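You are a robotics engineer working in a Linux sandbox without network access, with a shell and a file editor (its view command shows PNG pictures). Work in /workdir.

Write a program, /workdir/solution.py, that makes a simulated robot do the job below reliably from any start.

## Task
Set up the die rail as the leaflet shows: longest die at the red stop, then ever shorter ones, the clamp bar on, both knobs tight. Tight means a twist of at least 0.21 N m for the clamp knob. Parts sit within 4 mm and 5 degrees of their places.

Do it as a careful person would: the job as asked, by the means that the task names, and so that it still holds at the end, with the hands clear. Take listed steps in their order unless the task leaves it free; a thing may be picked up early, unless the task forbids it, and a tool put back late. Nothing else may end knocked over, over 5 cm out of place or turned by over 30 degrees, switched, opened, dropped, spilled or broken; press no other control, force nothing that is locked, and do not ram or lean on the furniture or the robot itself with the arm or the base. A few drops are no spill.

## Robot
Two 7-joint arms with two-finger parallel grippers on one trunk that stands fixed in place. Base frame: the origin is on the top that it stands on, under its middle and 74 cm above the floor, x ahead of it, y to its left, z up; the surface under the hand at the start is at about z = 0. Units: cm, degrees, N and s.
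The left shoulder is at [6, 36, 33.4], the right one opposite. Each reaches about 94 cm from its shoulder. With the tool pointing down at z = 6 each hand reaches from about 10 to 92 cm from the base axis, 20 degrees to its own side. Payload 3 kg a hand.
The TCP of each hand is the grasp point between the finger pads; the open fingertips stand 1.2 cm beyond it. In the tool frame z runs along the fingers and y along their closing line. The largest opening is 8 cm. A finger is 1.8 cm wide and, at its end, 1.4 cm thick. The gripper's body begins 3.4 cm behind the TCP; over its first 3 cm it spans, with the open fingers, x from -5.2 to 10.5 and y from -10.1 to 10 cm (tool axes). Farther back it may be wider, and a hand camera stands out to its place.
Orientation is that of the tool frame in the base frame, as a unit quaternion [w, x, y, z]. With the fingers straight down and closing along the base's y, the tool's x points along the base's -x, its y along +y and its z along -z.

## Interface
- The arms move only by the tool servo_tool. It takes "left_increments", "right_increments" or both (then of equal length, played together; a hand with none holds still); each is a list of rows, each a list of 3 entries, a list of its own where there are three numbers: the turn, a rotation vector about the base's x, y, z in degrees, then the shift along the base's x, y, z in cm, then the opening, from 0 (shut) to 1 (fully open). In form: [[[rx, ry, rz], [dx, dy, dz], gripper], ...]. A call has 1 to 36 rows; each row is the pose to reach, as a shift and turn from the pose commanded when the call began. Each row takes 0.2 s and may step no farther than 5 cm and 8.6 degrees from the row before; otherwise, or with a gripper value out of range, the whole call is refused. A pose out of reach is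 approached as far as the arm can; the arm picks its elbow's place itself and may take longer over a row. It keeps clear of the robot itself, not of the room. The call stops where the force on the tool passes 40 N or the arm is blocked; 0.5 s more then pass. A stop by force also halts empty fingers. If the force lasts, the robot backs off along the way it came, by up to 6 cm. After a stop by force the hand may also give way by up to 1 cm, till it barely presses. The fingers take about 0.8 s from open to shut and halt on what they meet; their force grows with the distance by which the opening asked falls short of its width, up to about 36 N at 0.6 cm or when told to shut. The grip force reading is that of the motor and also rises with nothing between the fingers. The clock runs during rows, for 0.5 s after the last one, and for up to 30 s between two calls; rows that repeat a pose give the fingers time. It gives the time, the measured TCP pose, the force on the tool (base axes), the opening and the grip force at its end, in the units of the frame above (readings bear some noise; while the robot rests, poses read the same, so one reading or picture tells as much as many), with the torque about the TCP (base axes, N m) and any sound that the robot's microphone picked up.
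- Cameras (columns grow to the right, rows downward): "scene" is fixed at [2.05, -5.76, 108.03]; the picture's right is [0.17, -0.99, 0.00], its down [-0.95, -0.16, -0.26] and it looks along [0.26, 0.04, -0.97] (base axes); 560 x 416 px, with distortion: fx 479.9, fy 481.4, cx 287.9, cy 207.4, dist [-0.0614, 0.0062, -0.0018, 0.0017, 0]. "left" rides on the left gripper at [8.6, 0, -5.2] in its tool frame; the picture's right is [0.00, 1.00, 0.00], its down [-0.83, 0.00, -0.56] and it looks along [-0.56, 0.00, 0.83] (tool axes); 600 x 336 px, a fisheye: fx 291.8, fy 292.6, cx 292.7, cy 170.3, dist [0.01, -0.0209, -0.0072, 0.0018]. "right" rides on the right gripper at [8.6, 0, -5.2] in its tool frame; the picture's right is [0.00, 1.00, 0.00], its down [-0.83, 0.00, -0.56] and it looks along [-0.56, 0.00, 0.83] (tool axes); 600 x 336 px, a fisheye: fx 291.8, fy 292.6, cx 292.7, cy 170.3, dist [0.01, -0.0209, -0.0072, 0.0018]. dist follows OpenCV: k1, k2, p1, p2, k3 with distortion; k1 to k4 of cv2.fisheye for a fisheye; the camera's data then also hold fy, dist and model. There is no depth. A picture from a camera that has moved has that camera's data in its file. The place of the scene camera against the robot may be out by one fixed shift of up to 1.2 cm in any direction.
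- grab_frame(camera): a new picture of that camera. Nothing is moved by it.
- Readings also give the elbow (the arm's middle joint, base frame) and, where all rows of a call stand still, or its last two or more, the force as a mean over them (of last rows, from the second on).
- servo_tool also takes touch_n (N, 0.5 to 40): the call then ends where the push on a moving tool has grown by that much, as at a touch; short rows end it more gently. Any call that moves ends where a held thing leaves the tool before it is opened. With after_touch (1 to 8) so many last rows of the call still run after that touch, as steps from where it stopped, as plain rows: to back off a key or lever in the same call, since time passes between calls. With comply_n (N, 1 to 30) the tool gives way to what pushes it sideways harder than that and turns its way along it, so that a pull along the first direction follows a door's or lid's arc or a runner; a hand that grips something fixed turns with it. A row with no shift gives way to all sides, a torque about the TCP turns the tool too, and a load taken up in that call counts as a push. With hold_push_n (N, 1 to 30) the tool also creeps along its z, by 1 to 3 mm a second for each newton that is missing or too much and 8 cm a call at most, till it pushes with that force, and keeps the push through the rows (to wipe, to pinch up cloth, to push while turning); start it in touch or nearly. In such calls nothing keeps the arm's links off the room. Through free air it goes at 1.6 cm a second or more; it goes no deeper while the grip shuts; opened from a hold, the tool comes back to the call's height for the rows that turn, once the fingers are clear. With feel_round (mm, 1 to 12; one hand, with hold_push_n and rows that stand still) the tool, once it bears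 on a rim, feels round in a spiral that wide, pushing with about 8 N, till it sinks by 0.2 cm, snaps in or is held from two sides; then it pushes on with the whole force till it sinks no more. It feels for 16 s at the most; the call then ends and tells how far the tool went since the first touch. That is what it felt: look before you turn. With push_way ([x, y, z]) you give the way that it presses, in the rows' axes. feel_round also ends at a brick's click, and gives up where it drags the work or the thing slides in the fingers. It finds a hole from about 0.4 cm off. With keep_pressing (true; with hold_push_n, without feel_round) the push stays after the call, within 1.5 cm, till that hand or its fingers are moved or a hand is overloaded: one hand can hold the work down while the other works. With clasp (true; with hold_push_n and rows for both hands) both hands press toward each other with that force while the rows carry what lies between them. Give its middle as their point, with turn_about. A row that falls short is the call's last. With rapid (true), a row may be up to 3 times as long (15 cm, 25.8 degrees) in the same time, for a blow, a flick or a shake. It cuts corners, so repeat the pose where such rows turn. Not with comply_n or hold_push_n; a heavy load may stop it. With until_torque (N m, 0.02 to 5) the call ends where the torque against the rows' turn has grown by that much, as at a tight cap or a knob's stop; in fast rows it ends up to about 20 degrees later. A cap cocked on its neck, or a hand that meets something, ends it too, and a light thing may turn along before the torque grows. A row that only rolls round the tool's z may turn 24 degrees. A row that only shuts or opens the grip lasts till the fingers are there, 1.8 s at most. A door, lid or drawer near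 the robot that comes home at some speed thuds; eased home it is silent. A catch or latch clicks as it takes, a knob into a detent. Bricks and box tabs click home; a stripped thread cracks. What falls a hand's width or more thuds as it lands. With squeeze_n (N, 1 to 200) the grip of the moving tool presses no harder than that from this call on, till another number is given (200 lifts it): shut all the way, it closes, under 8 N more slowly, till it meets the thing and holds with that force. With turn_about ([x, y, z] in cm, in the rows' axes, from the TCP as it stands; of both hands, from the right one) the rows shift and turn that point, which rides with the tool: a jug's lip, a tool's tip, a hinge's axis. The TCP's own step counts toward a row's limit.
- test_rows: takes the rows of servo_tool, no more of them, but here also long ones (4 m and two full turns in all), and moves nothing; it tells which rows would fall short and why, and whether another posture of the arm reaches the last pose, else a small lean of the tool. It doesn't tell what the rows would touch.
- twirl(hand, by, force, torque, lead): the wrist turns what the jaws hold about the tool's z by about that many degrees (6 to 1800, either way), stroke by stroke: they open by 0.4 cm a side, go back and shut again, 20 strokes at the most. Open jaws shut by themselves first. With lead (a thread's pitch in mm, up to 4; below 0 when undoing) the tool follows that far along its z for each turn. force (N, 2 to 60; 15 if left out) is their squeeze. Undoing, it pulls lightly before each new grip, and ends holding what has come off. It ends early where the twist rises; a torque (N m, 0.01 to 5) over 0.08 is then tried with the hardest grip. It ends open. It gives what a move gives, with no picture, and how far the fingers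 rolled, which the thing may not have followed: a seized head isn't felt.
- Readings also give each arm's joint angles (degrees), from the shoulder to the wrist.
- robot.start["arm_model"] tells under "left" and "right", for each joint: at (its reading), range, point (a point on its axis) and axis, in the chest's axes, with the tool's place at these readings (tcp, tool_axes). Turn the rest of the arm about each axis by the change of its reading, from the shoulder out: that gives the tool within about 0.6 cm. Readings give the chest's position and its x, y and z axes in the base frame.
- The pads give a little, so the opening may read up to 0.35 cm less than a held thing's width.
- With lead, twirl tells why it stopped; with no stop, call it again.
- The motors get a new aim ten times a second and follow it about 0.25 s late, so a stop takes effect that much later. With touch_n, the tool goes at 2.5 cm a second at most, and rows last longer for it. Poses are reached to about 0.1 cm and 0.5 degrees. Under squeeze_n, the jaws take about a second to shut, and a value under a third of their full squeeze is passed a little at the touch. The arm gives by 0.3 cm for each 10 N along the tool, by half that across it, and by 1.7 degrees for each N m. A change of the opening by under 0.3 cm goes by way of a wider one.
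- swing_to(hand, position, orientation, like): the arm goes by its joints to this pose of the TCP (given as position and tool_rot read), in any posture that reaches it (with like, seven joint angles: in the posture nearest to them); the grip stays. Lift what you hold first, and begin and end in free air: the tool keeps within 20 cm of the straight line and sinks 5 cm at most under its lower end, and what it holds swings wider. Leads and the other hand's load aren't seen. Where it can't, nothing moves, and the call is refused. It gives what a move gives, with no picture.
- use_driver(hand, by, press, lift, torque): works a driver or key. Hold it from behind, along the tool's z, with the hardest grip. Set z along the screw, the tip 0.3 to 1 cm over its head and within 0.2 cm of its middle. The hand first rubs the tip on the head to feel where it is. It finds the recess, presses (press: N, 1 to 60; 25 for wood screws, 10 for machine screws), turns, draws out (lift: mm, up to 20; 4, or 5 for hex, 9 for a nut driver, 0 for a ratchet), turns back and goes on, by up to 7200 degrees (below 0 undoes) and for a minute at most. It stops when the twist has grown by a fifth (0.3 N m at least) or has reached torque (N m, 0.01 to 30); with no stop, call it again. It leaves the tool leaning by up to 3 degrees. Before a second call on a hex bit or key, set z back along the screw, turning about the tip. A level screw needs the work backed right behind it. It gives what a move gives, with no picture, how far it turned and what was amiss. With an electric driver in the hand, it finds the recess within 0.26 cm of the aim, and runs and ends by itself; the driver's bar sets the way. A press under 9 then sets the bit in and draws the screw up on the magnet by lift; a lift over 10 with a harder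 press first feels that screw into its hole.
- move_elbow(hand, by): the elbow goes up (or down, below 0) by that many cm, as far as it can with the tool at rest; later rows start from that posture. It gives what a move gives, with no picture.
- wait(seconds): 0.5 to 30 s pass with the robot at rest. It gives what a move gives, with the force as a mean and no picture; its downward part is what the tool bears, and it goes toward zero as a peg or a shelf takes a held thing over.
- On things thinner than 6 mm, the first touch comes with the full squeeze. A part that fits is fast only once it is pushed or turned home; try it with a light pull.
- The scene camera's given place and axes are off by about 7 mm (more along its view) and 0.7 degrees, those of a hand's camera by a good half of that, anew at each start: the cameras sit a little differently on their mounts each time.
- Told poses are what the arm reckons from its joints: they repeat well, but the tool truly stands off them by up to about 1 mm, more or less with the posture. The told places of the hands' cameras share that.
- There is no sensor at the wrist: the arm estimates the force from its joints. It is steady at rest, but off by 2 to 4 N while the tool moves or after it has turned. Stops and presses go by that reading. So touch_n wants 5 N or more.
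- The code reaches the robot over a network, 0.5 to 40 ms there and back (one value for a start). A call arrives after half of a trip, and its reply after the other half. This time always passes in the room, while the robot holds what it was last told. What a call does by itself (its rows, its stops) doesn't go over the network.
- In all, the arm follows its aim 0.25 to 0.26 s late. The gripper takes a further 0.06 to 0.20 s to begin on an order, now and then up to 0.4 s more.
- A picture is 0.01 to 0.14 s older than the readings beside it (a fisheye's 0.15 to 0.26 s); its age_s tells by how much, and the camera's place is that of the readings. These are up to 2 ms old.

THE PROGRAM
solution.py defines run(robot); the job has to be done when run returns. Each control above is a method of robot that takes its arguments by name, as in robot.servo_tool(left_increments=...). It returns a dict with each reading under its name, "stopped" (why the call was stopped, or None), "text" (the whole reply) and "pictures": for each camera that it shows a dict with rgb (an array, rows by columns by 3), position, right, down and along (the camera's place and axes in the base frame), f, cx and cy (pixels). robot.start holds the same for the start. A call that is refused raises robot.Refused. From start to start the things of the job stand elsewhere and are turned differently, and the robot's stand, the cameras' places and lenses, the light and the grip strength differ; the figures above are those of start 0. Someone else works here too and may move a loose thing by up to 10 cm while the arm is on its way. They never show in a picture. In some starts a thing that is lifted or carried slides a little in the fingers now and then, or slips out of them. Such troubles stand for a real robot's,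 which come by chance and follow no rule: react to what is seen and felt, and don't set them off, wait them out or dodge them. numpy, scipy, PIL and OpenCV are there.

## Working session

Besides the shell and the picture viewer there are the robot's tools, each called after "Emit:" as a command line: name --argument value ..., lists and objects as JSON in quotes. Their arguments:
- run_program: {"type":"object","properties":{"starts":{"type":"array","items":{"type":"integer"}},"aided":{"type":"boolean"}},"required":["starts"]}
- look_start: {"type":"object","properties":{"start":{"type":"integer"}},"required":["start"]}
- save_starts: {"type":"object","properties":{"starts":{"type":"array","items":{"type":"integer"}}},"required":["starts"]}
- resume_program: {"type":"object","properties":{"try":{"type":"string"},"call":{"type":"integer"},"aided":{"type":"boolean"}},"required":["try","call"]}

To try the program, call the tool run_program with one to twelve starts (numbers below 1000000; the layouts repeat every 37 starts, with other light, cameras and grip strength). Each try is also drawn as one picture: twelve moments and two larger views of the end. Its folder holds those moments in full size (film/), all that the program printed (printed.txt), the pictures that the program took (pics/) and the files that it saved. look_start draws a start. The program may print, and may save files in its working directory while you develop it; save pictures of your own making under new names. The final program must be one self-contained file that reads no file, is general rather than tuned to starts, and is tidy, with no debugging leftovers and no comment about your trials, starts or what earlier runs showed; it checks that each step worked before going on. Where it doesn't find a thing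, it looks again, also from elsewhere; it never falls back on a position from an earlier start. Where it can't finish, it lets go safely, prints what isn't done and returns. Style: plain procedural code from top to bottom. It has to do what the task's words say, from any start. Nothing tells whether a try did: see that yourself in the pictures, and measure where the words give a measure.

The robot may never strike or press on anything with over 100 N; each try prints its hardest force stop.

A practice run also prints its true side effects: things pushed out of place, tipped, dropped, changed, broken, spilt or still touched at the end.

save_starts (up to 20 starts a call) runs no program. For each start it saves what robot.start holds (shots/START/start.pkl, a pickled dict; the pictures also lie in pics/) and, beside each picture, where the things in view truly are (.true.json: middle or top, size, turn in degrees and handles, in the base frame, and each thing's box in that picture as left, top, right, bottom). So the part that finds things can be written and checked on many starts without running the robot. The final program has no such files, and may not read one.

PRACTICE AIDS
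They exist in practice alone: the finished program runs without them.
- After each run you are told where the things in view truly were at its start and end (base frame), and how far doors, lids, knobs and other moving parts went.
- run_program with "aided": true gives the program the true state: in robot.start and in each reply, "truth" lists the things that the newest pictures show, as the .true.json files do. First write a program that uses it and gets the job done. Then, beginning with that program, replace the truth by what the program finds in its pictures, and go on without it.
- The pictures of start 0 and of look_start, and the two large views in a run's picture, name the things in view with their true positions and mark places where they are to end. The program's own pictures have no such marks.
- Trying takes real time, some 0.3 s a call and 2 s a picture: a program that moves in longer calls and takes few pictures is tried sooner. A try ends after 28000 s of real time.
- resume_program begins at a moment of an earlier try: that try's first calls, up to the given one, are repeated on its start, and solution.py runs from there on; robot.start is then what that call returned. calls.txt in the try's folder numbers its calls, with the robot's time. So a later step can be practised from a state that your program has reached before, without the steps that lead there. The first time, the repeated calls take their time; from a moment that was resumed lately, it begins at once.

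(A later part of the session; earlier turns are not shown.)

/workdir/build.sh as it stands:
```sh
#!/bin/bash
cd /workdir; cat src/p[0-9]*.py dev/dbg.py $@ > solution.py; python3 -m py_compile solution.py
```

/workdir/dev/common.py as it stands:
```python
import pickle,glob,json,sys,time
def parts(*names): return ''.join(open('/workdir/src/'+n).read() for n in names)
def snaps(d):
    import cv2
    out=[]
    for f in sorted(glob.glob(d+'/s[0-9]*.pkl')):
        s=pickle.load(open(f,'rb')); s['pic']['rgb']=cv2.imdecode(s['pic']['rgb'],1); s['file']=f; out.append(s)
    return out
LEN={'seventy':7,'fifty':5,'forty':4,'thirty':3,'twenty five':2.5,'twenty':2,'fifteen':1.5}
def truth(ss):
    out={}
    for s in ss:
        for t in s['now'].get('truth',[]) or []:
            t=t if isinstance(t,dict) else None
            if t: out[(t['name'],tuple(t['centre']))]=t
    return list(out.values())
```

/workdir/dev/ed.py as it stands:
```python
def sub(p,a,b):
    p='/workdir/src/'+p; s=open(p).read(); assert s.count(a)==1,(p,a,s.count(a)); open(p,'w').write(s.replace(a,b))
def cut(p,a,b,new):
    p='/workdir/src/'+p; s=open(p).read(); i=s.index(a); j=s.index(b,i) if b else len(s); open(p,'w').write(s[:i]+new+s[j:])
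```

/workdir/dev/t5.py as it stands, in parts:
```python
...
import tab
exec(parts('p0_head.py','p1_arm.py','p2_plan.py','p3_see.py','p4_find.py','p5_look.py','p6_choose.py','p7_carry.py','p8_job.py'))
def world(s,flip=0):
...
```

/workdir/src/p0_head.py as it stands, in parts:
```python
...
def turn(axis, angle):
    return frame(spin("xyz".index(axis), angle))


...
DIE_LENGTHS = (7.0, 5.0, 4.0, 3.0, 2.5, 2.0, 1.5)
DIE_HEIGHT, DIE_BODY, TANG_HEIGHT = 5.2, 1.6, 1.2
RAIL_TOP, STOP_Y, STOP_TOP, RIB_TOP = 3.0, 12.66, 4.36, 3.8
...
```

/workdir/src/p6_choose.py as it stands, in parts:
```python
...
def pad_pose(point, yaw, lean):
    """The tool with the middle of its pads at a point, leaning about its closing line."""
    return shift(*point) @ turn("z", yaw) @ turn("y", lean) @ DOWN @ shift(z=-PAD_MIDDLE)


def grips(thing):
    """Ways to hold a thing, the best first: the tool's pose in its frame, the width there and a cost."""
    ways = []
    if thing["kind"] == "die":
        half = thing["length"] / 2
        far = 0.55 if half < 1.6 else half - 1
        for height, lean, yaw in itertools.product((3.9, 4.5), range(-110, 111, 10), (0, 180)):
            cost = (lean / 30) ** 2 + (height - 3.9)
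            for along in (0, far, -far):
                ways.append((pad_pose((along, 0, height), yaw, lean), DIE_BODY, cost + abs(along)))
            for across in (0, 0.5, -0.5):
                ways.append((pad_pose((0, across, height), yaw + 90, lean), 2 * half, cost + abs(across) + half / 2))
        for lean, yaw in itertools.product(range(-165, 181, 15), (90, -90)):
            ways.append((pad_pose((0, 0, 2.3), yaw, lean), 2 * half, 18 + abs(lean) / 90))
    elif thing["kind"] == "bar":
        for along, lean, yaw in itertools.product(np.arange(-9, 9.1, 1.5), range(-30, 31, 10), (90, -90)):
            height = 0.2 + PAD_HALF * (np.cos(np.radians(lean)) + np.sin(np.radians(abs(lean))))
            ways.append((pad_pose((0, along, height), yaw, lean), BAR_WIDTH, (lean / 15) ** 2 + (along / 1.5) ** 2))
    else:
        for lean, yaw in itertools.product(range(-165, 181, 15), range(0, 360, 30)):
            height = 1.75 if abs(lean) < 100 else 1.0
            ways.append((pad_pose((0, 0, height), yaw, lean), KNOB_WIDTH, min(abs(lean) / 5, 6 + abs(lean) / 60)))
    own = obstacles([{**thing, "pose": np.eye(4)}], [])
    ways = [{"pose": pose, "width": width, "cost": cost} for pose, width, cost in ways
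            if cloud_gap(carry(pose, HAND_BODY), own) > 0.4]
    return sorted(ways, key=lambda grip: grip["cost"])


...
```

```bash
cd /workdir/dev && export PYTHONPATH=/workdir/dev && cat > /tmp/e.py <<'E'
from ed import *
sub('p6_choose.py','''        for lean, yaw in itertools.product(range(-165, 181, 15), (90, -90)):
            ways.append((pad_pose((0, 0, 2.3), yaw, lean), 2 * half, 18 + abs(lean) / 90))
''','''        for lean, yaw in itertools.product(range(-165, 181, 15), (0, 180)):  # these only serve to shift it
            ways.append((pad_pose((0, 0, 2.3), yaw + 90, lean), 2 * half, 18))
            for along in (0, far, -far):
                ways.append((pad_pose((along, 0, 1.6), yaw, lean), DIE_SHOULDERS, 19 + abs(along)))
                ways.append((turn("x", 90) @ pad_pose((along, 2.6, 0), yaw, lean), DIE_HEIGHT, 19 + abs(along)))
''')
sub('p0_head.py','DIE_HEIGHT, DIE_BODY, TANG_HEIGHT = 5.2, 1.6, 1.2','DIE_HEIGHT, DIE_BODY, DIE_SHOULDERS, TANG_HEIGHT = 5.2, 1.6, 3.0, 1.2')
E
python3 /tmp/e.py; export OMP_NUM_THREADS=1 OPENBLAS_NUM_THREADS=1
(timeout 570 python3 t5.py "range(0,37)" 0 > /tmp/t5a.txt 2>&1 &); timeout 570 python3 t5.py "range(0,37)" 180 > /tmp/t5b.txt 2>&1; sleep 3; cat /tmp/t5b.txt | cut -c1-150; grep -B3 FAIL /tmp/t5a.txt; grep -c '^[0-9]' /tmp/t5a.txt
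```

```text
Traceback (most recent call last):
  File "/workdir/dev/t5.py", line 3, in <module>
    exec(parts('p0_head.py','p1_arm.py','p2_plan.py','p3_see.py','p4_find.py','p5_look.py','p6_choose.py','p7_carry.py','p8_job.py'))
    ~~~~^^^^^^^^^^^^^^^^^^^^^^^^^^^^^^^^^^^^^^^^^^^^^^^^^^^^^^^^^^^^^^^^^^^^^^^^^^^^^^^^^^^^^^^^^^^^^^^^^^^^^^^^^^^^^^^^^^^^^^^^^^^^^
  File "<string>", line 7, in <module>
ModuleNotFoundError: No module named 'cv2'
0
```

```bash
cd /workdir/dev && echo $PYTHONPATH; grep -c DIE_SHOULDERS ../src/p6_choose.py; cat > /workdir/dev/ed.sh <<'E'
#!/bin/bash
# usage: ed.sh < edits.py
(echo "import sys; sys.path.insert(0,'/workdir/dev'); from ed import *"; cat) | python3 -
E
chmod +x ed.sh; export OMP_NUM_THREADS=1 OPENBLAS_NUM_THREADS=1
(timeout 570 python3 t5.py "range(0,37)" 0 > /tmp/t5a.txt 2>&1 &); timeout 570 python3 t5.py "range(0,37)" 180 > /tmp/t5b.txt 2>&1; sleep 3; cat /tmp/t5b.txt | cut -c1-150; grep -B3 FAIL /tmp/t5a.txt; grep -c '^[0-9]' /tmp/t5a.txt
```

```text
1
0 (34, -1) 24s
     50 mm die@[19.0, -34.0]: l w5.0 at[0.0, 0.6, 4.2] lean30 c1.9 -> [42.0, 0.0] lean30 c0.3
     25 mm die@[26.0, -22.0]: l w3.0 at[-0.8, 0.0, 1.6] lean0 c0.2 -> [51.0, -24.0] lean0 c0.1
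     25 mm die@[48.0, -24.0]: l w1.6 at[-0.3, 0.0, 4.6] lean20 c2.7 -> [48.0, -24.0] lean70 c2.9
     20 mm die@[21.0, 45.0]: l w3.0 at[-0.8, 0.0, 1.4] lean45 c3.7 -> [48.0, 54.0] lean45 c1.7
     20 mm die@[45.0, 54.0]: l w1.6 at[-0.7, 0.0, 4.1] lean50 c5.7 -> [45.0, 54.0] lean40 c0.0
     slide [15. -2.  0.] ('left', array([ 5. , -0.6,  0. ]))
1 (34, 0) 12s
     20 mm die@[21.0, 38.0]: r w2.0 at[-0.0, -0.2, 4.2] lean30 c1.8 -> [51.0, 39.0] lean30 c0.3
2 (34, -1) 19s
     50 mm die@[43.0, -26.0]: r w5.0 at[0.0, 0.3, 2.2] lean3 c2.3 -> [51.0, -39.0] lean3 c1.0
     50 mm die@[54.0, -39.0]: r w5.0 at[0.0, 0.8, 4.6] lean32 c2.3 -> [54.0, -39.0] lean70 c0.0
     slide [23. -5.  0.] ('left', array([-3. ,  0.1,  0. ]))
3 (34, 2) 11s
     slide [26. -4.  0.] ('left', array([-5.,  0.,  0.]))
4 (34, 0) 13s
     70 mm die@[18.0, 24.0]: r w7.0 at[-0.0, -0.1, 4.2] lean20 c0.2 -> [51.0, 33.0] lean20 c0.1
     15 mm die@[21.0, -30.0]: l w1.5 at[-0.0, -0.1, 4.2] lean20 c0.4 -> [51.0, -30.0] lean20 c0.1
5 (34, -21) 16s
     15 mm die@[19.0, -53.0]: r w1.6 at[-0.7, 0.0, 4.2] lean20 c3.8 -> [33.0, 9.0] lean20 c0.1
     slide [ 24. -18.   0.] ('left', array([-3. , -0.4,  0. ]))
6 (34, 4) 11s
     20 mm die@[53.0, 45.0]: l w1.6 at[-0.8, 0.0, 4.0] lean20 c1.8 -> [48.0, 54.0] lean70 c2.3
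     15 mm die@[22.0, -29.0]: l w1.5 at[-0.0, -0.1, 4.2] lean20 c0.3 -> [51.0, -36.0] lean20 c0.1
7 (34, 2) 7s
8 (29, 4) 12s
     slide [12.  2.  0.] ('left', array([4.3, 5.6, 0. ]))
9 (34, 5) 10s
     slide [24.  9.  0.] ('right', array([-3. ,  0.4,  0. ]))
10 (34, 1) 9s
     30 mm die@[16.0, -45.0]: r w3.0 at[0.0, 0.3, 4.0] lean60 c0.7 -> [48.0, -54.0] lean60 c0.0
11 (34, 0) 11s
     30 mm die@[18.0, -50.0]: r w3.0 at[-0.0, -0.2, 4.1] lean40 c1.8 -> [45.0, -57.0] lean40 c0.0
     20 mm die@[23.0, 39.0]: l w1.6 at[0.7, 0.0, 4.2] lean30 c6.6 -> goal lean30 c2.5
12 (34, 0) 9s
     70 mm die@[23.0, 32.0]: r w7.0 at[-0.0, -0.1, 4.2] lean30 c0.3 -> [51.0, 39.0] lean30 c0.3
13 (34, 10) 9s
     70 mm die@[33.0, 44.0]: l w7.0 at[0.0, 0.8, 4.0] lean32 c6.3 -> [42.0, 63.0] lean70 c2.4
14 (34, 9) 10s
     20 mm die@[35.0, 64.0]: l w1.6 at[-0.7, 0.0, 4.1] lean50 c2.6 -> [48.0, 63.0] lean40 c0.0
15 (34, -4) 13s
     50 mm die@[24.0, -33.0]: l w5.0 at[0.0, 0.3, 2.2] lean18 c4.9 -> [50.0, -31.0] lean18 c1.8
     50 mm die@[51.0, -33.0]: r w5.0 at[0.0, 0.8, 4.6] lean32 c2.5 -> [51.0, -33.0] lean70 c0.1
     20 mm die@[29.0, 47.0]: l w1.6 at[-0.8, 0.0, 4.6] lean20 c11.0 -> [48.0, 51.0] lean70 c0.0
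     slide [15. -7.  0.] ('left', array([ 2.9, -0.8,  0. ]))
16 (34, 2) 10s
     slide [15. -4.  0.] ('left', array([ 2.9, -0.7,  0. ]))
17 (34, 4) 7s
     70 mm die@[40.0, 35.0]: l w7.0 at[0.0, 0.8, 4.6] lean32 c2.3 -> [51.0, 42.0] lean70 c0.0
     40 mm die@[46.0, 18.0]: l w4.0 at[0.0, 0.0, 4.2] lean0 c0.1 -> [51.0, 42.0] lean0 c0.0
18 (34, -1) 11s
     slide [25.  8.  0.] ('right', array([-3.,  0.,  0.]))
19 (34, -19) 13s
     25 mm die@[49.0, -38.0]: r w2.5 at[-0.0, -0.1, 4.2] lean10 c0.0 -> [51.0, -54.0] lean10 c0.0
     15 mm die@[20.0, -44.0]: r w1.6 at[0.2, 0.0, 4.1] lean50 c0.8 -> [48.0, 6.0] lean50 c0.1
20 (34, -2) 15s
     15 mm die@[22.0, -25.0]: l w1.6 at[-0.1, 0.0, 4.2] lean20 c0.4 -> [51.0, -36.0] lean20 c0.2
     30 mm die@[22.0, -36.0]: r w3.0 at[0.0, 0.8, 4.0] lean42 c4.7 -> [46.0, -50.0] lean42 c1.7
     30 mm die@[48.0, -51.0]: r w3.0 at[0.0, 0.8, 4.6] lean32 c2.3 -> [48.0, -51.0] lean70 c0.0
21 (34, 1) 6s
22 (29, -3) 15s
     30 mm die@[22.0, -27.0]: r w3.0 at[0.0, 0.8, 3.8] lean2 c13.1 -> [50.0, -47.0] lean2 c0.3
     30 mm die@[51.0, -45.0]: r w3.0 at[0.0, 0.8, 4.6] lean32 c3.3 -> [51.0, -45.0] lean70 c0.0
     20 mm die@[43.0, 52.0]: l w2.0 at[0.0, 0.8, 4.6] lean32 c2.3 -> [51.0, 54.0] lean70 c0.0
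     slide [17. -4.  0.] ('left', array([-3.5, -4.7,  0. ]))
23 (34, 0) 16s
     40 mm die@[51.0, 30.0]: l w4.0 at[0.0, 0.8, 3.8] lean8 c3.0 -> [52.0, 38.0] lean8 c0.7
     40 mm die@[54.0, 39.0]: l w4.0 at[0.0, 0.8, 4.6] lean32 c2.3 -> [54.0, 39.0] lean70 c0.0
     20 mm die@[19.0, 38.0]: r w1.6 at[-0.7, 0.0, 4.2] lean30 c2.3 -> goal lean30 c6.0
     slide [26.  1.  0.] ('right', array([-5. , -0.1,  0. ]))
24 (34, -4) 6s
     30 mm die@[22.0, -46.0]: r w1.6 at[-0.7, 0.0, 4.2] lean30 c7.4 -> goal lean30 c3.9
25 (34, -5) 7s
26 (34, -21) 10s
     50 mm die@[17.0, -47.0]: r w1.6 at[-1.6, 0.0, 4.2] lean30 c11.1 -> goal lean30 c5.7
     20 mm die@[25.0, 24.0]: l w1.6 at[-0.5, -0.0, 4.2] lean10 c8.9 -> goal lean10 c1.7
     15 mm die@[43.0, -63.0]: r w1.6 at[0.0, -0.0, 4.2] lean0 c0.1 -> [33.0, 9.0] lean0 c0.1
27 (34, -1) 6s
28 (34, 0) 8s
29 (34, -19) 9s
     15 mm die@[22.0, -62.0]: r w1.6 at[0.1, -0.0, 4.2] lean20 c0.1 -> [27.0, 12.0] lean20 c0.1
30 (34, 11) 9s
31 (34, 0) 14s
     20 mm die@[19.0, 43.0]: l w2.0 at[-0.0, -0.3, 4.0] lean60 c0.1 -> [45.0, 57.0] lean60 c0.0
     slide [12.  2.  0.] ('right', array([5.7, 4.2, 0. ]))
32 (34, 1) 15s
     40 mm die@[20.0, 24.0]: r w4.0 at[0.0, 0.8, 3.8] lean8 c2.1 -> [44.0, -8.0] lean8 c0.7
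     40 mm die@[45.0, -6.0]: r w4.0 at[0.0, 0.8, 4.6] lean32 c2.4 -> [48.0, -21.0] lean70 c0.8
     30 mm die@[40.0, -52.0]: r w3.0 at[0.0, 0.8, 4.6] lean32 c2.6 -> [54.0, -54.0] lean70 c0.0
     20 mm die@[19.0, 30.0]: l w5.2 at[-0.8, 0.2, 2.6] lean45 c6.2 -> [53.0, 42.0] lean45 c1.7
     20 mm die@[54.0, 39.0]: l w1.6 at[-0.8, 0.0, 4.0] lean30 c3.4 -> [54.0, 39.0] lean60 c0.0
33 (34, 0) 29s
     25 mm die@[26.0, -24.0]: l w2.5 at[0.0, 0.8, 3.9] lean12 c1.0 -> [21.0, 3.0] lean12 c1.6
     50 mm die@[17.0, -23.0]: l w5.0 at[0.0, 0.2, 2.1] lean33 c5.3 -> [49.0, -37.0] lean33 c2.6
     50 mm die@[51.0, -39.0]: r w5.0 at[0.0, 0.8, 4.6] lean32 c2.3 -> [54.0, -42.0] lean70 c0.0
     25 mm die@[21.0, 0.0]: l w2.5 at[0.0, 0.8, 3.9] lean12 c1.6 -> [22.0, -1.0] lean12 c1.1
     25 mm die@[21.0, -3.0]: l w2.5 at[0.0, 0.8, 4.6] lean32 c3.2 -> [21.0, -9.0] lean70 c10.8
     slide [13.  2.  0.] ('left', array([ 4.9, -1. ,  0. ]))
34 (34, -1) 16s
     20 mm die@[30.0, 51.0]: l w1.6 at[-0.7, 0.0, 4.1] lean50 c7.9 -> [45.0, 54.0] lean40 c0.0
     slide [14. -7.  0.] ('left', array([ 5. , -0.7,  0. ]))
     knob@[43.0, -6.0]: l w3.1 at[0.1, 0.0, 2.0] lean15 c0.3 -> [18.0, -9.0] lean15 c0.4
35 (34, 20) 14s
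     slide [25. 23.  0.] ('right', array([-3. ,  0.3,  0. ]))
36 (34, -6) 11s
     50 mm die@[17.0, -40.0]: r w5.0 at[-0.0, -0.8, 4.0] lean60 c2.7 -> [48.0, -54.0] lean60 c0.0
     15 mm die@[52.0, -34.0]: r w1.5 at[0.0, 0.0, 4.2] lean0 c0.0 -> [51.0, -42.0] lean0 c0.0
37
```

```bash
cd /workdir && ./build.sh
```

```text
(no output)
```

Emit:
run_program --starts '[0,2,7,13,5,34]' --aided true

```text
start 0: the program ran to its end; ended at 1564 s after 783 calls; force stops 0; side effects: none; picture: runs/018_start0/film.png
truly, at the start (base frame, cm): seventy millimetre die middle [23.1, 32.1, 2.6], turned 118.0 degrees; fifty millimetre die middle [18.6, -34.5, 2.6], turned -110.0 degrees; forty millimetre die middle [26.9, 19.9, 2.6], turned 116.0 degrees; thirty millimetre die middle [27.3, -43.4, 2.6], turned -31.0 degrees; twenty five millimetre die middle [26.3, -21.9, 1.3], turned 157.0 degrees; twenty millimetre die middle [21.2, 44.7, 1.0], turned 1.0 degrees; fifteen millimetre die middle [48.7, -36.1, 2.6], turned -167.0 degrees; clamp bar middle [15.1, -2.4, 0.5], turned 83.0 degrees; clamp knob middle [45.0, 7.1, 1.2], turned -91.0 degrees; clamp knob middle [46.1, -11.9, 1.2], turned 72.0 degrees; die leaflet middle [61.3, 5.6, 13.3], turned -94.0 degrees; die holder middle [35.0, 33.5, 1.1], turned -90.0 degrees; die holder middle [35.0, -33.5, 1.1], turned -90.0 degrees
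truly, at the end (base frame, cm): seventy millimetre die middle [34.0, 9.1, 4.4], turned -90.0 degrees; fifty millimetre die middle [34.0, 3.1, 4.4], turned 90.0 degrees; forty millimetre die middle [34.0, -1.4, 4.4], turned 90.0 degrees; thirty millimetre die middle [34.0, -4.9, 4.4], turned 90.0 degrees; twenty five millimetre die middle [34.0, -7.6, 4.4], turned -90.0 degrees; twenty millimetre die middle [34.0, -9.9, 4.4], turned -90.0 degrees; fifteen millimetre die middle [34.0, -11.7, 4.4], turned 90.0 degrees; clamp bar middle [31.6, 0.0, 4.3], turned 90.0 degrees; clamp knob middle [31.6, 16.5, 6.0], turned -13.0 degrees; clamp knob middle [31.6, -16.5, 6.0], turned 117.0 degrees
289 Trying again: the fingers missed the 30 mm die.
431 Trying again: the 30 mm die has slipped.
667 Trying again: swing_to was refused: it found no way there; nothing moved.
810 Trying again: swing_to was refused: it found no way there; nothing moved.
1027 Trying again: the bar has slipped.
1564 The die rail is set up.

start 2: the program ran to its end; ended at 1272 s after 815 calls; force stops 0; side effects: none; picture: runs/018_start2/film.png
truly, at the start (base frame, cm): seventy millimetre die middle [32.3, 39.0, 3.6], turned -82.0 degrees; fifty millimetre die middle [42.9, -25.8, 1.3], turned -30.0 degrees; forty millimetre die middle [39.3, 20.4, 2.6], turned 56.0 degrees; thirty millimetre die middle [40.9, -36.8, 2.6], turned -4.0 degrees; twenty five millimetre die middle [28.5, -22.8, 2.6], turned -166.0 degrees; twenty millimetre die middle [44.8, 42.7, 2.6], turned -55.0 degrees; fifteen millimetre die middle [24.7, -35.0, 2.6], turned 44.0 degrees; clamp bar middle [23.2, -4.7, 0.5], turned -91.0 degrees; clamp knob middle [46.1, 2.7, 1.2], turned -138.0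 degrees; clamp knob middle [41.7, -15.9, 1.2], turned -124.0 degrees; die leaflet middle [64.4, -4.8, 13.3], turned -82.0 degrees; die holder middle [32.5, 38.0, 1.1], turned -82.0 degrees; die holder middle [35.0, -33.5, 1.1], turned -90.0 degrees
truly, at the end (base frame, cm): seventy millimetre die middle [34.0, 9.1, 4.4], turned -90.0 degrees; fifty millimetre die middle [34.0, 3.1, 4.4], turned -90.0 degrees; forty millimetre die middle [34.0, -1.4, 4.4], turned 90.0 degrees; thirty millimetre die middle [36.7, -35.6, 3.5], turned 152.0 degrees; twenty five millimetre die middle [28.5, -22.8, 2.6], turned -166.0 degrees; twenty millimetre die middle [44.8, 42.7, 2.6], turned -55.0 degrees; fifteen millimetre die middle [24.7, -35.0, 2.6], turned 44.0 degrees; clamp bar middle [23.2, -4.7, 0.5], turned -91.0 degrees; clamp knob middle [46.1, 2.7, 1.2], turned -138.0 degrees; clamp knob middle [41.7, -15.9, 1.2], turned -124.0 degrees
178 Trying again: swing_to was refused: it found no way there; nothing moved.
322 Trying again: the 40 mm die has slipped.
400 Trying again: swing_to was refused: it found no way there; nothing moved.
542 Trying again: the left arm was stopped on its way: stopped (left hand): the held thing left the tool; the commanded pose is now the measured one.
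598 Trying again: not all dies are to be seen.
663 Trying again: not all dies are to be seen.
724 Trying again: not all dies are to be seen.
786 Trying again: not all dies are to be seen.
845 Trying again: not all dies are to be seen.
904 Trying again: not all dies are to be seen.
964 Trying again: not all dies are to be seen.
1024 Trying again: not all dies are to be seen.
1084 Trying again: not all dies are to be seen.
1142 Trying again: not all dies are to be seen.
1201 Trying again: not all dies are to be seen.
1264 Trying again: not all dies are to be seen.
1272 Not done: the 30 mm die, the 25 mm die, the 20 mm die, the 15 mm die, the clamp bar, a tight knob, a tight knob.

start 7: the program ran to its end; ended at 914 s after 673 calls; force stops 0; side effects: none; picture: runs/018_start7/film.png
truly, at the start (base frame, cm): seventy millimetre die middle [26.1, 36.4, 2.6], turned -82.0 degrees; fifty millimetre die middle [15.3, -18.7, 2.6], turned -1.0 degrees; forty millimetre die middle [47.8, 31.7, 2.6], turned 71.0 degrees; thirty millimetre die middle [22.9, -49.9, 2.6], turned 103.0 degrees; twenty five millimetre die middle [19.8, -13.2, 2.6], turned 133.0 degrees; twenty millimetre die middle [41.9, 44.4, 2.6], turned -58.0 degrees; fifteen millimetre die middle [29.7, -39.3, 2.6], turned -75.0 degrees; clamp bar middle [19.5, 9.5, 0.5], turned 87.0 degrees; clamp knob middle [46.4, 5.2, 1.2], turned 19.0 degrees; clamp knob middle [43.1, -4.2, 1.2], turned -4.0 degrees; die leaflet middle [63.8, 2.0, 13.3], turned -96.0 degrees; die holder middle [35.0, 33.5, 1.1], turned -90.0 degrees
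truly, at the end (base frame, cm): seventy millimetre die middle [34.0, 9.1, 4.4], turned 90.0 degrees; fifty millimetre die middle [11.8, -22.5, 2.6], turned -3.0 degrees; forty millimetre die middle [47.8, 31.7, 2.6], turned 71.0 degrees; thirty millimetre die middle [22.9, -49.9, 2.6], turned 103.0 degrees; twenty five millimetre die middle [19.8, -13.2, 2.6], turned 133.0 degrees; twenty millimetre die middle [41.9, 44.4, 2.6], turned -58.0 degrees; fifteen millimetre die middle [29.7, -39.3, 2.6], turned -75.0 degrees; clamp bar middle [19.5, 9.5, 0.5], turned 87.0 degrees; clamp knob middle [46.4, 5.2, 1.2], turned 19.0 degrees; clamp knob middle [43.1, -4.2, 1.2], turned -4.0 degrees
166 Trying again: the hand met something above the 50 mm die.
239 Trying again: the hand met something above the 50 mm die.
289 Trying again: the hand met something above the 50 mm die.
340 Trying again: the hand met something above the 50 mm die.
390 Trying again: the hand met something above the 50 mm die.
440 Trying again: the hand met something above the 50 mm die.
488 Trying again: swing_to was refused: it found no way there; nothing moved.
531 Trying again: swing_to was refused: it found no way there; nothing moved.
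576 Trying again: swing_to was refused: it found no way there; nothing moved.
618 Trying again: swing_to was refused: it found no way there; nothing moved.
667 Trying again: the hand met something above the 50 mm die.
714 Trying again: the hand met something above the 50 mm die.
764 Trying again: the hand met something above the 50 mm die.
814 Trying again: the hand met something above the 50 mm die.
859 Trying again: swing_to was refused: it found no way there; nothing moved.
909 Trying again: the hand met something above the 50 mm die.
914 Not done: the 50 mm die, the 40 mm die, the 30 mm die, the 25 mm die, the 20 mm die, the 15 mm die, the clamp bar, a tight knob, a tight knob.

start 13: the program ran to its end; ended at 1079 s after 704 calls; force stops 0; side effects: none; picture: runs/018_start13/film.png
truly, at the start (base frame, cm): seventy millimetre die middle [33.1, 44.5, 1.3], turned 58.0 degrees; fifty millimetre die middle [15.2, -11.9, 2.6], turned -28.0 degrees; forty millimetre die middle [42.5, 33.0, 3.6], turned -85.0 degrees; thirty millimetre die middle [22.2, -24.4, 2.6], turned 109.0 degrees; twenty five millimetre die middle [22.4, -8.6, 2.6], turned -173.0 degrees; twenty millimetre die middle [29.3, 53.5, 2.6], turned -147.0 degrees; fifteen millimetre die middle [28.4, -15.7, 2.6], turned 9.0 degrees; clamp bar middle [17.9, 17.6, 0.5], turned 88.0 degrees; clamp knob middle [40.6, 19.2, 1.2], turned 153.0 degrees; clamp knob middle [48.5, -1.0, 1.2], turned -50.0 degrees; die leaflet middle [67.5, 7.2, 13.3], turned -93.0 degrees; die holder middle [41.8, 40.5, 1.1], turned -85.0 degrees
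truly, at the end (base frame, cm): seventy millimetre die middle [34.0, 19.1, 4.4], turned -90.0 degrees; fifty millimetre die middle [34.0, 13.1, 4.4], turned -90.0 degrees; forty millimetre die middle [34.0, 8.6, 4.4], turned -90.0 degrees; thirty millimetre die middle [34.0, 5.1, 4.4], turned -90.0 degrees; twenty five millimetre die middle [34.0, 2.4, 4.4], turned -90.0 degrees; twenty millimetre die middle [34.0, 0.1, 4.4], turned 90.0 degrees; fifteen millimetre die middle [51.1, -26.9, 2.6], turned 10.0 degrees; clamp bar middle [17.9, 17.6, 0.5], turned 88.0 degrees; clamp knob middle [40.6, 19.2, 1.2], turned 153.0 degrees; clamp knob middle [48.5, -1.0, 1.2], turned -50.0 degrees
137 Trying again: swing_to was refused: it found no way there; nothing moved.
139 Trying again: swing_to was refused: it found no way there; nothing moved.
213 Trying again: swing_to was refused: it found no way there; nothing moved.
214 Trying again: swing_to was refused: it found no way there; nothing moved.
288 Trying again: swing_to was refused: it found no way there; nothing moved.
290 Trying again: swing_to was refused: it found no way there; nothing moved.
360 Trying again: swing_to was refused: it found no way there; nothing moved.
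362 Trying again: swing_to was refused: it found no way there; nothing moved.
436 Trying again: swing_to was refused: it found no way there; nothing moved.
437 Trying again: swing_to was refused: it found no way there; nothing moved.
512 Trying again: swing_to was refused: it found no way there; nothing moved.
514 Trying again: swing_to was refused: it found no way there; nothing moved.
744 Trying again: swing_to was refused: it found no way there; nothing moved.
796 Trying again: swing_to was refused: it found no way there; nothing moved.
982 Trying again: swing_to was refused: it found no way there; nothing moved.
1054 Trying again: swing_to was refused: it found no way there; nothing moved.
1079 Not done: the 15 mm die, the clamp bar, a tight knob, a tight knob.

start 5: the program ran to its end; ended at 1189 s after 837 calls; force stops 0; side effects: none; picture: runs/018_start5/film.png
truly, at the start (base frame, cm): seventy millimetre die middle [15.2, 8.1, 2.6], turned -98.0 degrees; fifty millimetre die middle [42.6, -53.2, 3.6], turned -61.0 degrees; forty millimetre die middle [28.1, 7.8, 2.6], turned 145.0 degrees; thirty millimetre die middle [24.2, -64.6, 2.6], turned -67.0 degrees; twenty five millimetre die middle [39.6, -38.6, 2.6], turned -51.0 degrees; twenty millimetre die middle [21.9, 26.9, 2.6], turned 4.0 degrees; fifteen millimetre die middle [19.2, -53.1, 2.6], turned 148.0 degrees; clamp bar middle [23.5, -18.4, 0.5], turned -82.0 degrees; clamp knob middle [41.1, -16.4, 1.2], turned 66.0 degrees; clamp knob middle [41.6, -25.0, 1.2], turned 11.0 degrees; die holder middle [43.8, -55.4, 1.1], turned -61.0 degrees; die leaflet middle [66.0, -12.5, 13.3], turned -95.0 degrees
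truly, at the end (base frame, cm): seventy millimetre die middle [34.0, -10.9, 4.4], turned -90.0 degrees; fifty millimetre die middle [34.0, -16.9, 4.4], turned -90.0 degrees; forty millimetre die middle [34.0, -21.4, 4.4], turned -90.0 degrees; thirty millimetre die middle [34.0, -24.9, 4.4], turned 90.0 degrees; twenty five millimetre die middle [34.0, -27.6, 4.4], turned -90.0 degrees; twenty millimetre die middle [34.0, -29.9, 4.4], turned 90.0 degrees; fifteen millimetre die middle [34.0, -31.6, 4.4], turned -90.0 degrees; clamp bar middle [34.0, -20.1, 7.5], turned 90.0 degrees; clamp knob middle [41.1, -16.4, 1.2], turned 66.0 degrees; clamp knob middle [41.6, -25.0, 1.2], turned 11.0 degrees
242 Trying again: swing_to was refused: it found no way there; nothing moved.
551 Trying again: the right hand can't reach its end of the bar.
595 Trying again: the right hand can't reach its end of the bar.
641 Trying again: the right hand can't reach its end of the bar.
687 Trying again: the right hand can't reach its end of the bar.
732 Trying again: the right hand can't reach its end of the bar.
775 Trying again: the right hand can't reach its end of the bar.
819 Trying again: the right hand can't reach its end of the bar.
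865 Trying again: the right hand can't reach its end of the bar.
911 Trying again: the right hand can't reach its end of the bar.
955 Trying again: the right hand can't reach its end of the bar.
1000 Trying again: the right hand can't reach its end of the bar.
1046 Trying again: the right hand can't reach its end of the bar.
1093 Trying again: the right hand can't reach its end of the bar.
1138 Trying again: the right hand can't reach its end of the bar.
1185 Trying again: the right hand can't reach its end of the bar.
1189 Not done: the clamp bar, a tight knob, a tight knob.

start 34: the program ran to its end; ended at 866 s after 645 calls; force stops 0; side effects: none; picture: runs/018_start34/film.png
truly, at the start (base frame, cm): seventy millimetre die middle [19.8, 24.1, 2.6], turned -140.0 degrees; fifty millimetre die middle [35.0, -31.0, 3.6], turned -90.0 degrees; forty millimetre die middle [30.5, 21.4, 2.6], turned -154.0 degrees; thirty millimetre die middle [38.7, -49.2, 2.6], turned -160.0 degrees; twenty five millimetre die middle [24.3, -20.6, 2.6], turned 91.0 degrees; twenty millimetre die middle [29.7, 50.6, 1.0], turned -26.0 degrees; fifteen millimetre die middle [25.6, -29.9, 2.6], turned 84.0 degrees; clamp bar middle [14.1, -6.6, 0.5], turned 82.0 degrees; clamp knob middle [41.1, 1.7, 1.2], turned 40.0 degrees; clamp knob middle [42.8, -6.5, 1.2], turned -11.0 degrees; die leaflet middle [58.8, -4.3, 13.3], turned -88.0 degrees; die holder middle [35.0, 33.5, 1.1], turned -90.0 degrees; die holder middle [35.0, -33.5, 1.1], turned -90.0 degrees
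truly, at the end (base frame, cm): seventy millimetre die middle [19.8, 24.1, 2.6], turned -140.0 degrees; fifty millimetre die middle [35.0, -31.0, 3.6], turned -90.0 degrees; forty millimetre die middle [30.5, 21.4, 2.6], turned -154.0 degrees; thirty millimetre die middle [38.7, -49.2, 2.6], turned -160.0 degrees; twenty five millimetre die middle [24.3, -20.6, 2.6], turned 91.0 degrees; twenty millimetre die middle [29.7, 50.6, 1.0], turned -26.0 degrees; fifteen millimetre die middle [25.6, -29.9, 2.6], turned 84.0 degrees; clamp bar middle [14.1, -6.6, 0.5], turned 82.0 degrees; clamp knob middle [41.1, 1.7, 1.2], turned 40.0 degrees; clamp knob middle [42.8, -6.5, 1.2], turned -11.0 degrees
113 Trying again: swing_to was refused: it found no way there; nothing moved.
158 Trying again: swing_to was refused: it found no way there; nothing moved.
200 Trying again: swing_to was refused: it found no way there; nothing moved.
252 Trying again: the hand met something above the 70 mm die.
308 Trying again: the hand met something above the 70 mm die.
359 Trying again: the hand met something above the 70 mm die.
413 Trying again: the hand met something above the 70 mm die.
469 Trying again: the hand met something above the 70 mm die.
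514 Trying again: swing_to was refused: it found no way there; nothing moved.
558 Trying again: swing_to was refused: it found no way there; nothing moved.
611 Trying again: the hand met something above the 70 mm die.
666 Trying again: the hand met something above the 70 mm die.
710 Trying again: swing_to was refused: it found no way there; nothing moved.
762 Trying again: the hand met something above the 70 mm die.
811 Trying again: the hand met something above the 70 mm die.
861 Trying again: the hand met something above the 70 mm die.
866 Not done: the 70 mm die, the 50 mm die, the 40 mm die, the 30 mm die, the 25 mm die, the 20 mm die, the 15 mm die, the clamp bar, a tight knob, a tight knob.
```

```bash
cd /workdir; for d in runs/018*; do echo == $d; grep '^>>>\|^real\|Error' $d/log.txt; done
```

```text
== runs/018_start0
>>> 288.8 Trying again: the fingers missed the 30 mm die.
>>> 430.8 Trying again: the 30 mm die has slipped.
>>> 666.6 Trying again: swing_to was refused: it found no way there; nothing moved.
>>> 810.5 Trying again: swing_to was refused: it found no way there; nothing moved.
>>> 1026.8 Trying again: the bar has slipped.
>>> 1563.6 The die rail is set up.
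real 1894 cpu 115 robot 1563.6
== runs/018_start13
>>> 137.0 Trying again: swing_to was refused: it found no way there; nothing moved.
>>> 138.6 Trying again: swing_to was refused: it found no way there; nothing moved.
>>> 212.8 Trying again: swing_to was refused: it found no way there; nothing moved.
>>> 214.3 Trying again: swing_to was refused: it found no way there; nothing moved.
>>> 288.2 Trying again: swing_to was refused: it found no way there; nothing moved.
>>> 289.8 Trying again: swing_to was refused: it found no way there; nothing moved.
>>> 360.0 Trying again: swing_to was refused: it found no way there; nothing moved.
>>> 361.6 Trying again: swing_to was refused: it found no way there; nothing moved.
>>> 435.8 Trying again: swing_to was refused: it found no way there; nothing moved.
>>> 437.3 Trying again: swing_to was refused: it found no way there; nothing moved.
>>> 512.5 Trying again: swing_to was refused: it found no way there; nothing moved.
>>> 514.0 Trying again: swing_to was refused: it found no way there; nothing moved.
>>> 743.6 Trying again: swing_to was refused: it found no way there; nothing moved.
>>> 796.1 Trying again: swing_to was refused: it found no way there; nothing moved.
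>>> 981.6 Trying again: swing_to was refused: it found no way there; nothing moved.
>>> 1054.5 Trying again: swing_to was refused: it found no way there; nothing moved.
>>> 1079.3 Not done: the 15 mm die, the clamp bar, a tight knob, a tight knob.
real 1277 cpu 93 robot 1079.3
== runs/018_start2
>>> 177.9 Trying again: swing_to was refused: it found no way there; nothing moved.
>>> 321.5 Trying again: the 40 mm die has slipped.
>>> 400.4 Trying again: swing_to was refused: it found no way there; nothing moved.
>>> 542.4 Trying again: the left arm was stopped on its way: stopped (left hand): the held thing left the tool; the commanded pose is now the measured one.
>>> 597.8 Trying again: not all dies are to be seen.
>>> 662.7 Trying again: not all dies are to be seen.
>>> 724.5 Trying again: not all dies are to be seen.
>>> 785.5 Trying again: not all dies are to be seen.
>>> 844.7 Trying again: not all dies are to be seen.
>>> 904.0 Trying again: not all dies are to be seen.
>>> 963.6 Trying again: not all dies are to be seen.
>>> 1023.8 Trying again: not all dies are to be seen.
>>> 1084.0 Trying again: not all dies are to be seen.
>>> 1142.1 Trying again: not all dies are to be seen.
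>>> 1201.0 Trying again: not all dies are to be seen.
>>> 1263.5 Trying again: not all dies are to be seen.
>>> 1272.1 Not done: the 30 mm die, the 25 mm die, the 20 mm die, the 15 mm die, the clamp bar, a tight knob, a tight knob.
real 1432 cpu 140 robot 1272.1
== runs/018_start34
>>> 113.0 Trying again: swing_to was refused: it found no way there; nothing moved.
>>> 158.1 Trying again: swing_to was refused: it found no way there; nothing moved.
>>> 200.3 Trying again: swing_to was refused: it found no way there; nothing moved.
>>> 251.7 Trying again: the hand met something above the 70 mm die.
>>> 307.5 Trying again: the hand met something above the 70 mm die.
>>> 359.4 Trying again: the hand met something above the 70 mm die.
>>> 413.3 Trying again: the hand met something above the 70 mm die.
>>> 469.2 Trying again: the hand met something above the 70 mm die.
>>> 513.8 Trying again: swing_to was refused: it found no way there; nothing moved.
>>> 558.5 Trying again: swing_to was refused: it found no way there; nothing moved.
>>> 611.3 Trying again: the hand met something above the 70 mm die.
>>> 665.7 Trying again: the hand met something above the 70 mm die.
>>> 710.3 Trying again: swing_to was refused: it found no way there; nothing moved.
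>>> 761.5 Trying again: the hand met something above the 70 mm die.
>>> 810.8 Trying again: the hand met something above the 70 mm die.
>>> 861.4 Trying again: the hand met something above the 70 mm die.
>>> 866.0 Not done: the 70 mm die, the 50 mm die, the 40 mm die, the 30 mm die, the 25 mm die, the 20 mm die, the 15 mm die, the clamp bar, a tight knob, a tight knob.
real 1012 cpu 112 robot 866.0
== runs/018_start5
>>> 241.8 Trying again: swing_to was refused: it found no way there; nothing moved.
>>> 550.7 Trying again: the right hand can't reach its end of the bar.
>>> 595.0 Trying again: the right hand can't reach its end of the bar.
>>> 641.4 Trying again: the right hand can't reach its end of the bar.
>>> 687.0 Trying again: the right hand can't reach its end of the bar.
>>> 731.9 Trying again: the right hand can't reach its end of the bar.
>>> 775.4 Trying again: the right hand can't reach its end of the bar.
>>> 819.3 Trying again: the right hand can't reach its end of the bar.
>>> 865.4 Trying again: the right hand can't reach its end of the bar.
>>> 910.7 Trying again: the right hand can't reach its end of the bar.
>>> 955.4 Trying again: the right hand can't reach its end of the bar.
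>>> 1000.5 Trying again: the right hand can't reach its end of the bar.
>>> 1046.3 Trying again: the right hand can't reach its end of the bar.
>>> 1092.8 Trying again: the right hand can't reach its end of the bar.
>>> 1137.8 Trying again: the right hand can't reach its end of the bar.
>>> 1184.7 Trying again: the right hand can't reach its end of the bar.
>>> 1188.9 Not done: the clamp bar, a tight knob, a tight knob.
real 1406 cpu 112 robot 1188.9
== runs/018_start7
>>> 166.3 Trying again: the hand met something above the 50 mm die.
>>> 239.4 Trying again: the hand met something above the 50 mm die.
>>> 288.9 Trying again: the hand met something above the 50 mm die.
>>> 340.4 Trying again: the hand met something above the 50 mm die.
>>> 389.6 Trying again: the hand met something above the 50 mm die.
>>> 439.9 Trying again: the hand met something above the 50 mm die.
>>> 488.3 Trying again: swing_to was refused: it found no way there; nothing moved.
>>> 531.3 Trying again: swing_to was refused: it found no way there; nothing moved.
>>> 575.5 Trying again: swing_to was refused: it found no way there; nothing moved.
>>> 618.4 Trying again: swing_to was refused: it found no way there; nothing moved.
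>>> 666.8 Trying again: the hand met something above the 50 mm die.
>>> 714.3 Trying again: the hand met something above the 50 mm die.
>>> 764.1 Trying again: the hand met something above the 50 mm die.
>>> 814.3 Trying again: the hand met something above the 50 mm die.
>>> 859.3 Trying again: swing_to was refused: it found no way there; nothing moved.
>>> 909.3 Trying again: the hand met something above the 50 mm die.
>>> 913.9 Not done: the 50 mm die, the 40 mm die, the 30 mm die, the 25 mm die, the 20 mm die, the 15 mm die, the clamp bar, a tight knob, a tight knob.
real 1058 cpu 116 robot 913.9
```

```bash
cd /workdir; for d in runs/018*; do echo == $d; grep -B1 '^   !!' $d/log.txt | grep -v '^--' | sed -E 's/F\[[^]]*\] M\[[^]]*\] //; s/swing_to was refused: it found no way there; nothing moved//' | cut -c1-190 | head -14; done
```

```text
== runs/018_start0
   . servo_tool 666.6  l [22.56, 44.85, 12.72] w1.59 J[-1, -3, -19, 161, -11, 72, -4] 
   !!  {'position': [42.7, 57.0, 15.1], 'like': [-44.7, 18.0, 22.0, 124.3, -20.6, 78.5, -190.0]}
   . swing_to 810.5  r [49.2, -36.04, 29.19] w1.56 J[-16, -22, 15, 150, 12, 42, -23] 
   !!  {'position': [34.0, -12.1, 29.2], 'like': [-69.9, 50.3, 121.5, 145.6, -45.3, 82.3, -190.0]}
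== runs/018_start13
   . servo_tool 137.0  l [32.09, 45.25, 12.89] w6.99 J[-125, 21, 64, 162, -129, -17, 36] 
   !!  {'position': [42.7, 63.4, 29.0], 'like': [-30.3, 33.6, -5.0, 84.7, -4.3, 131.5, -7.0]}
   . wait 138.6 {'seconds': 1} 
   !!  {'position': [42.1, 64.5, 12.8], 'like': [-45.6, 17.4, 0.0, 127.3, 23.9, 62.5, -154.0]}
   . swing_to 212.8  l [32.16, 45.48, 18.88] w6.99 J[-157, 16, 102, 159, -141, -28, 58] 
   !!  {'position': [42.7, 66.4, 15.0], 'like': [-29.2, 48.3, -9.4, 81.9, -3.1, 119.6, -10.0]}
   . wait 214.3 {'seconds': 1} 
   !!  {'position': [39.1, 67.5, 12.8], 'like': [-49.7, 17.8, -0.7, 126.4, 21.3, 64.1, -157.0]}
   . servo_tool 288.2  l [32.19, 45.48, 12.84] w6.99 J[-123, 20, 61, 163, -125, -18, 30] 
   !!  {'position': [45.7, 63.4, 29.0], 'like': [-27.5, 39.1, -7.4, 75.8, -2.1, 135.1, -7.0]}
   . wait 289.8 {'seconds': 1} 
   !!  {'position': [41.3, 64.4, 12.8], 'like': [-63.6, 12.3, 16.1, 137.5, 36.5, 49.1, -139.0]}
   . swing_to 360.0  l [32.24, 45.46, 18.8] w6.99 J[-157, 14, 102, 159, -139, -29, 56] 
   !!  {'position': [39.8, 66.0, 21.0], 'like': [-10.5, 32.8, -20.0, 102.7, -22.4, 108.1, -28.0]}
== runs/018_start2
   . servo_tool 177.9  r [43.84, -23.97, 12.7] w4.99 J[-28, 17, 52, 137, -34, 66, -190] 
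   !!  {'position': [48.0, -26.2, 15.6], 'like': [36.9, 23.3, -2.3, 126.4, -50.1, 88.0, -25.0]}
   . servo_tool 400.4  l [51.49, 28.05, 14.28] w1.59 J[-16, 5, 19, 149, 107, 35, 33] 
   !!  {'position': [54.6, 28.0, 15.1], 'like': [-15.6, 19.1, 14.6, 123.6, 32.2, 64.4, -142.0]}
== runs/018_start34
   . swing_to 113.0  r [50.66, -33.46, 33.72] w4.19 J[-4, -8, 6, 124, 2, 79, -178]  head pan, tilt: [4.2, 68.0]
   !!  {'position': [19.9, 24.1, 15.2], 'like': [45.7, 38.3, 33.6, 96.3, -9.0, 67.4, 41.0]}
   . servo_tool 158.1  r [25.74, -61.72, 33.77] w4.19 J[-39, -29, -4, 145, -18, 83, -37]  head pan, tilt: [4.2, 68.0]
   !!  {'position': [19.8, 24.1, 15.2], 'like': [52.8, 31.0, 25.3, 104.9, -8.5, 55.1, 41.0]}
   . servo_tool 200.3  r [25.96, -59.31, 33.79] w4.19 J[-36, -32, -3, 147, -16, 84, -34]  head pan, tilt: [4.2, 68.0]
   !!  {'position': [19.8, 24.1, 15.2], 'like': [47.1, 32.7, 31.8, 104.8, -13.0, 55.7, 44.0]}
   . swing_to 513.8  r [28.24, -64.59, 39.77] w4.19 J[-41, -24, -1, 133, -17, 90, -40]  head pan, tilt: [4.2, 68.0]
   !!  {'position': [19.8, 24.0, 15.2], 'like': [53.0, 30.9, 25.1, 105.0, -8.2, 55.1, -139.0]}
   . servo_tool 558.5  r [30.84, -65.83, 33.76] w4.19 J[-42, -17, -1, 135, -16, 81, -37]  head pan, tilt: [4.2, 68.0]
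   !!  {'position': [19.8, 24.1, 15.2], 'like': [47.6, 32.5, 31.2, 104.8, -12.5, 55.6, 44.0]}
   . servo_tool 710.3  r [27.86, -59.26, 33.74] w4.19 J[-30, -29, -7, 145, -17, 85, -31]  head pan, tilt: [4.2, 68.0]
   !!  {'position': [19.8, 24.1, 15.2], 'like': [47.2, 32.6, 31.7, 104.8, -12.9, 55.6, 44.0]}
== runs/018_start5
PLAN 30 mm die right w 1.6 open 4.2 at [0.4 0.  4.2] lean 20 20 costs 0.1 1.5 goal
   !!  {'position': [42.6, 45.8, 61.6], 'like': [-15.0, -28.0, 0.0, 105.0, 0.0, 100.0, -15.0]}
== runs/018_start7
   . servo_tool 488.3  l [42.57, 45.79, 61.62] w4.2 J[-15, -28, 0, 105, 0, 100, -15] 
   !!  {'position': [13.6, -22.6, 15.2], 'like': [51.4, 28.8, 26.3, 111.2, 20.2, 53.8, 59.0]}
   . servo_tool 531.3  l [42.61, 45.8, 61.63] w4.2 J[-15, -28, 0, 105, 0, 100, -15] 
   !!  {'position': [13.6, -22.6, 15.2], 'like': [51.5, 28.7, 26.2, 111.3, 20.4, 53.7, -121.0]}
   . servo_tool 575.5  l [42.61, 45.76, 61.63] w4.2 J[-14, -28, 0, 105, 0, 100, -14] 
   !!  {'position': [13.6, -22.6, 15.2], 'like': [51.8, 28.6, 25.8, 111.4, 20.7, 53.6, -121.0]}
   . servo_tool 618.4  l [42.58, 45.8, 61.64] w4.2 J[-15, -28, 0, 105, 0, 100, -15] 
   !!  {'position': [13.6, -22.6, 15.2], 'like': [51.5, 28.6, 26.1, 111.4, 20.5, 53.7, 59.0]}
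   . servo_tool 859.3  l [42.6, 45.82, 61.63] w4.2 J[-14, -28, 0, 105, 0, 100, -15] 
   !!  {'position': [13.6, -22.6, 15.2], 'like': [51.6, 28.7, 26.1, 111.3, 20.4, 53.7, -121.0]}
```

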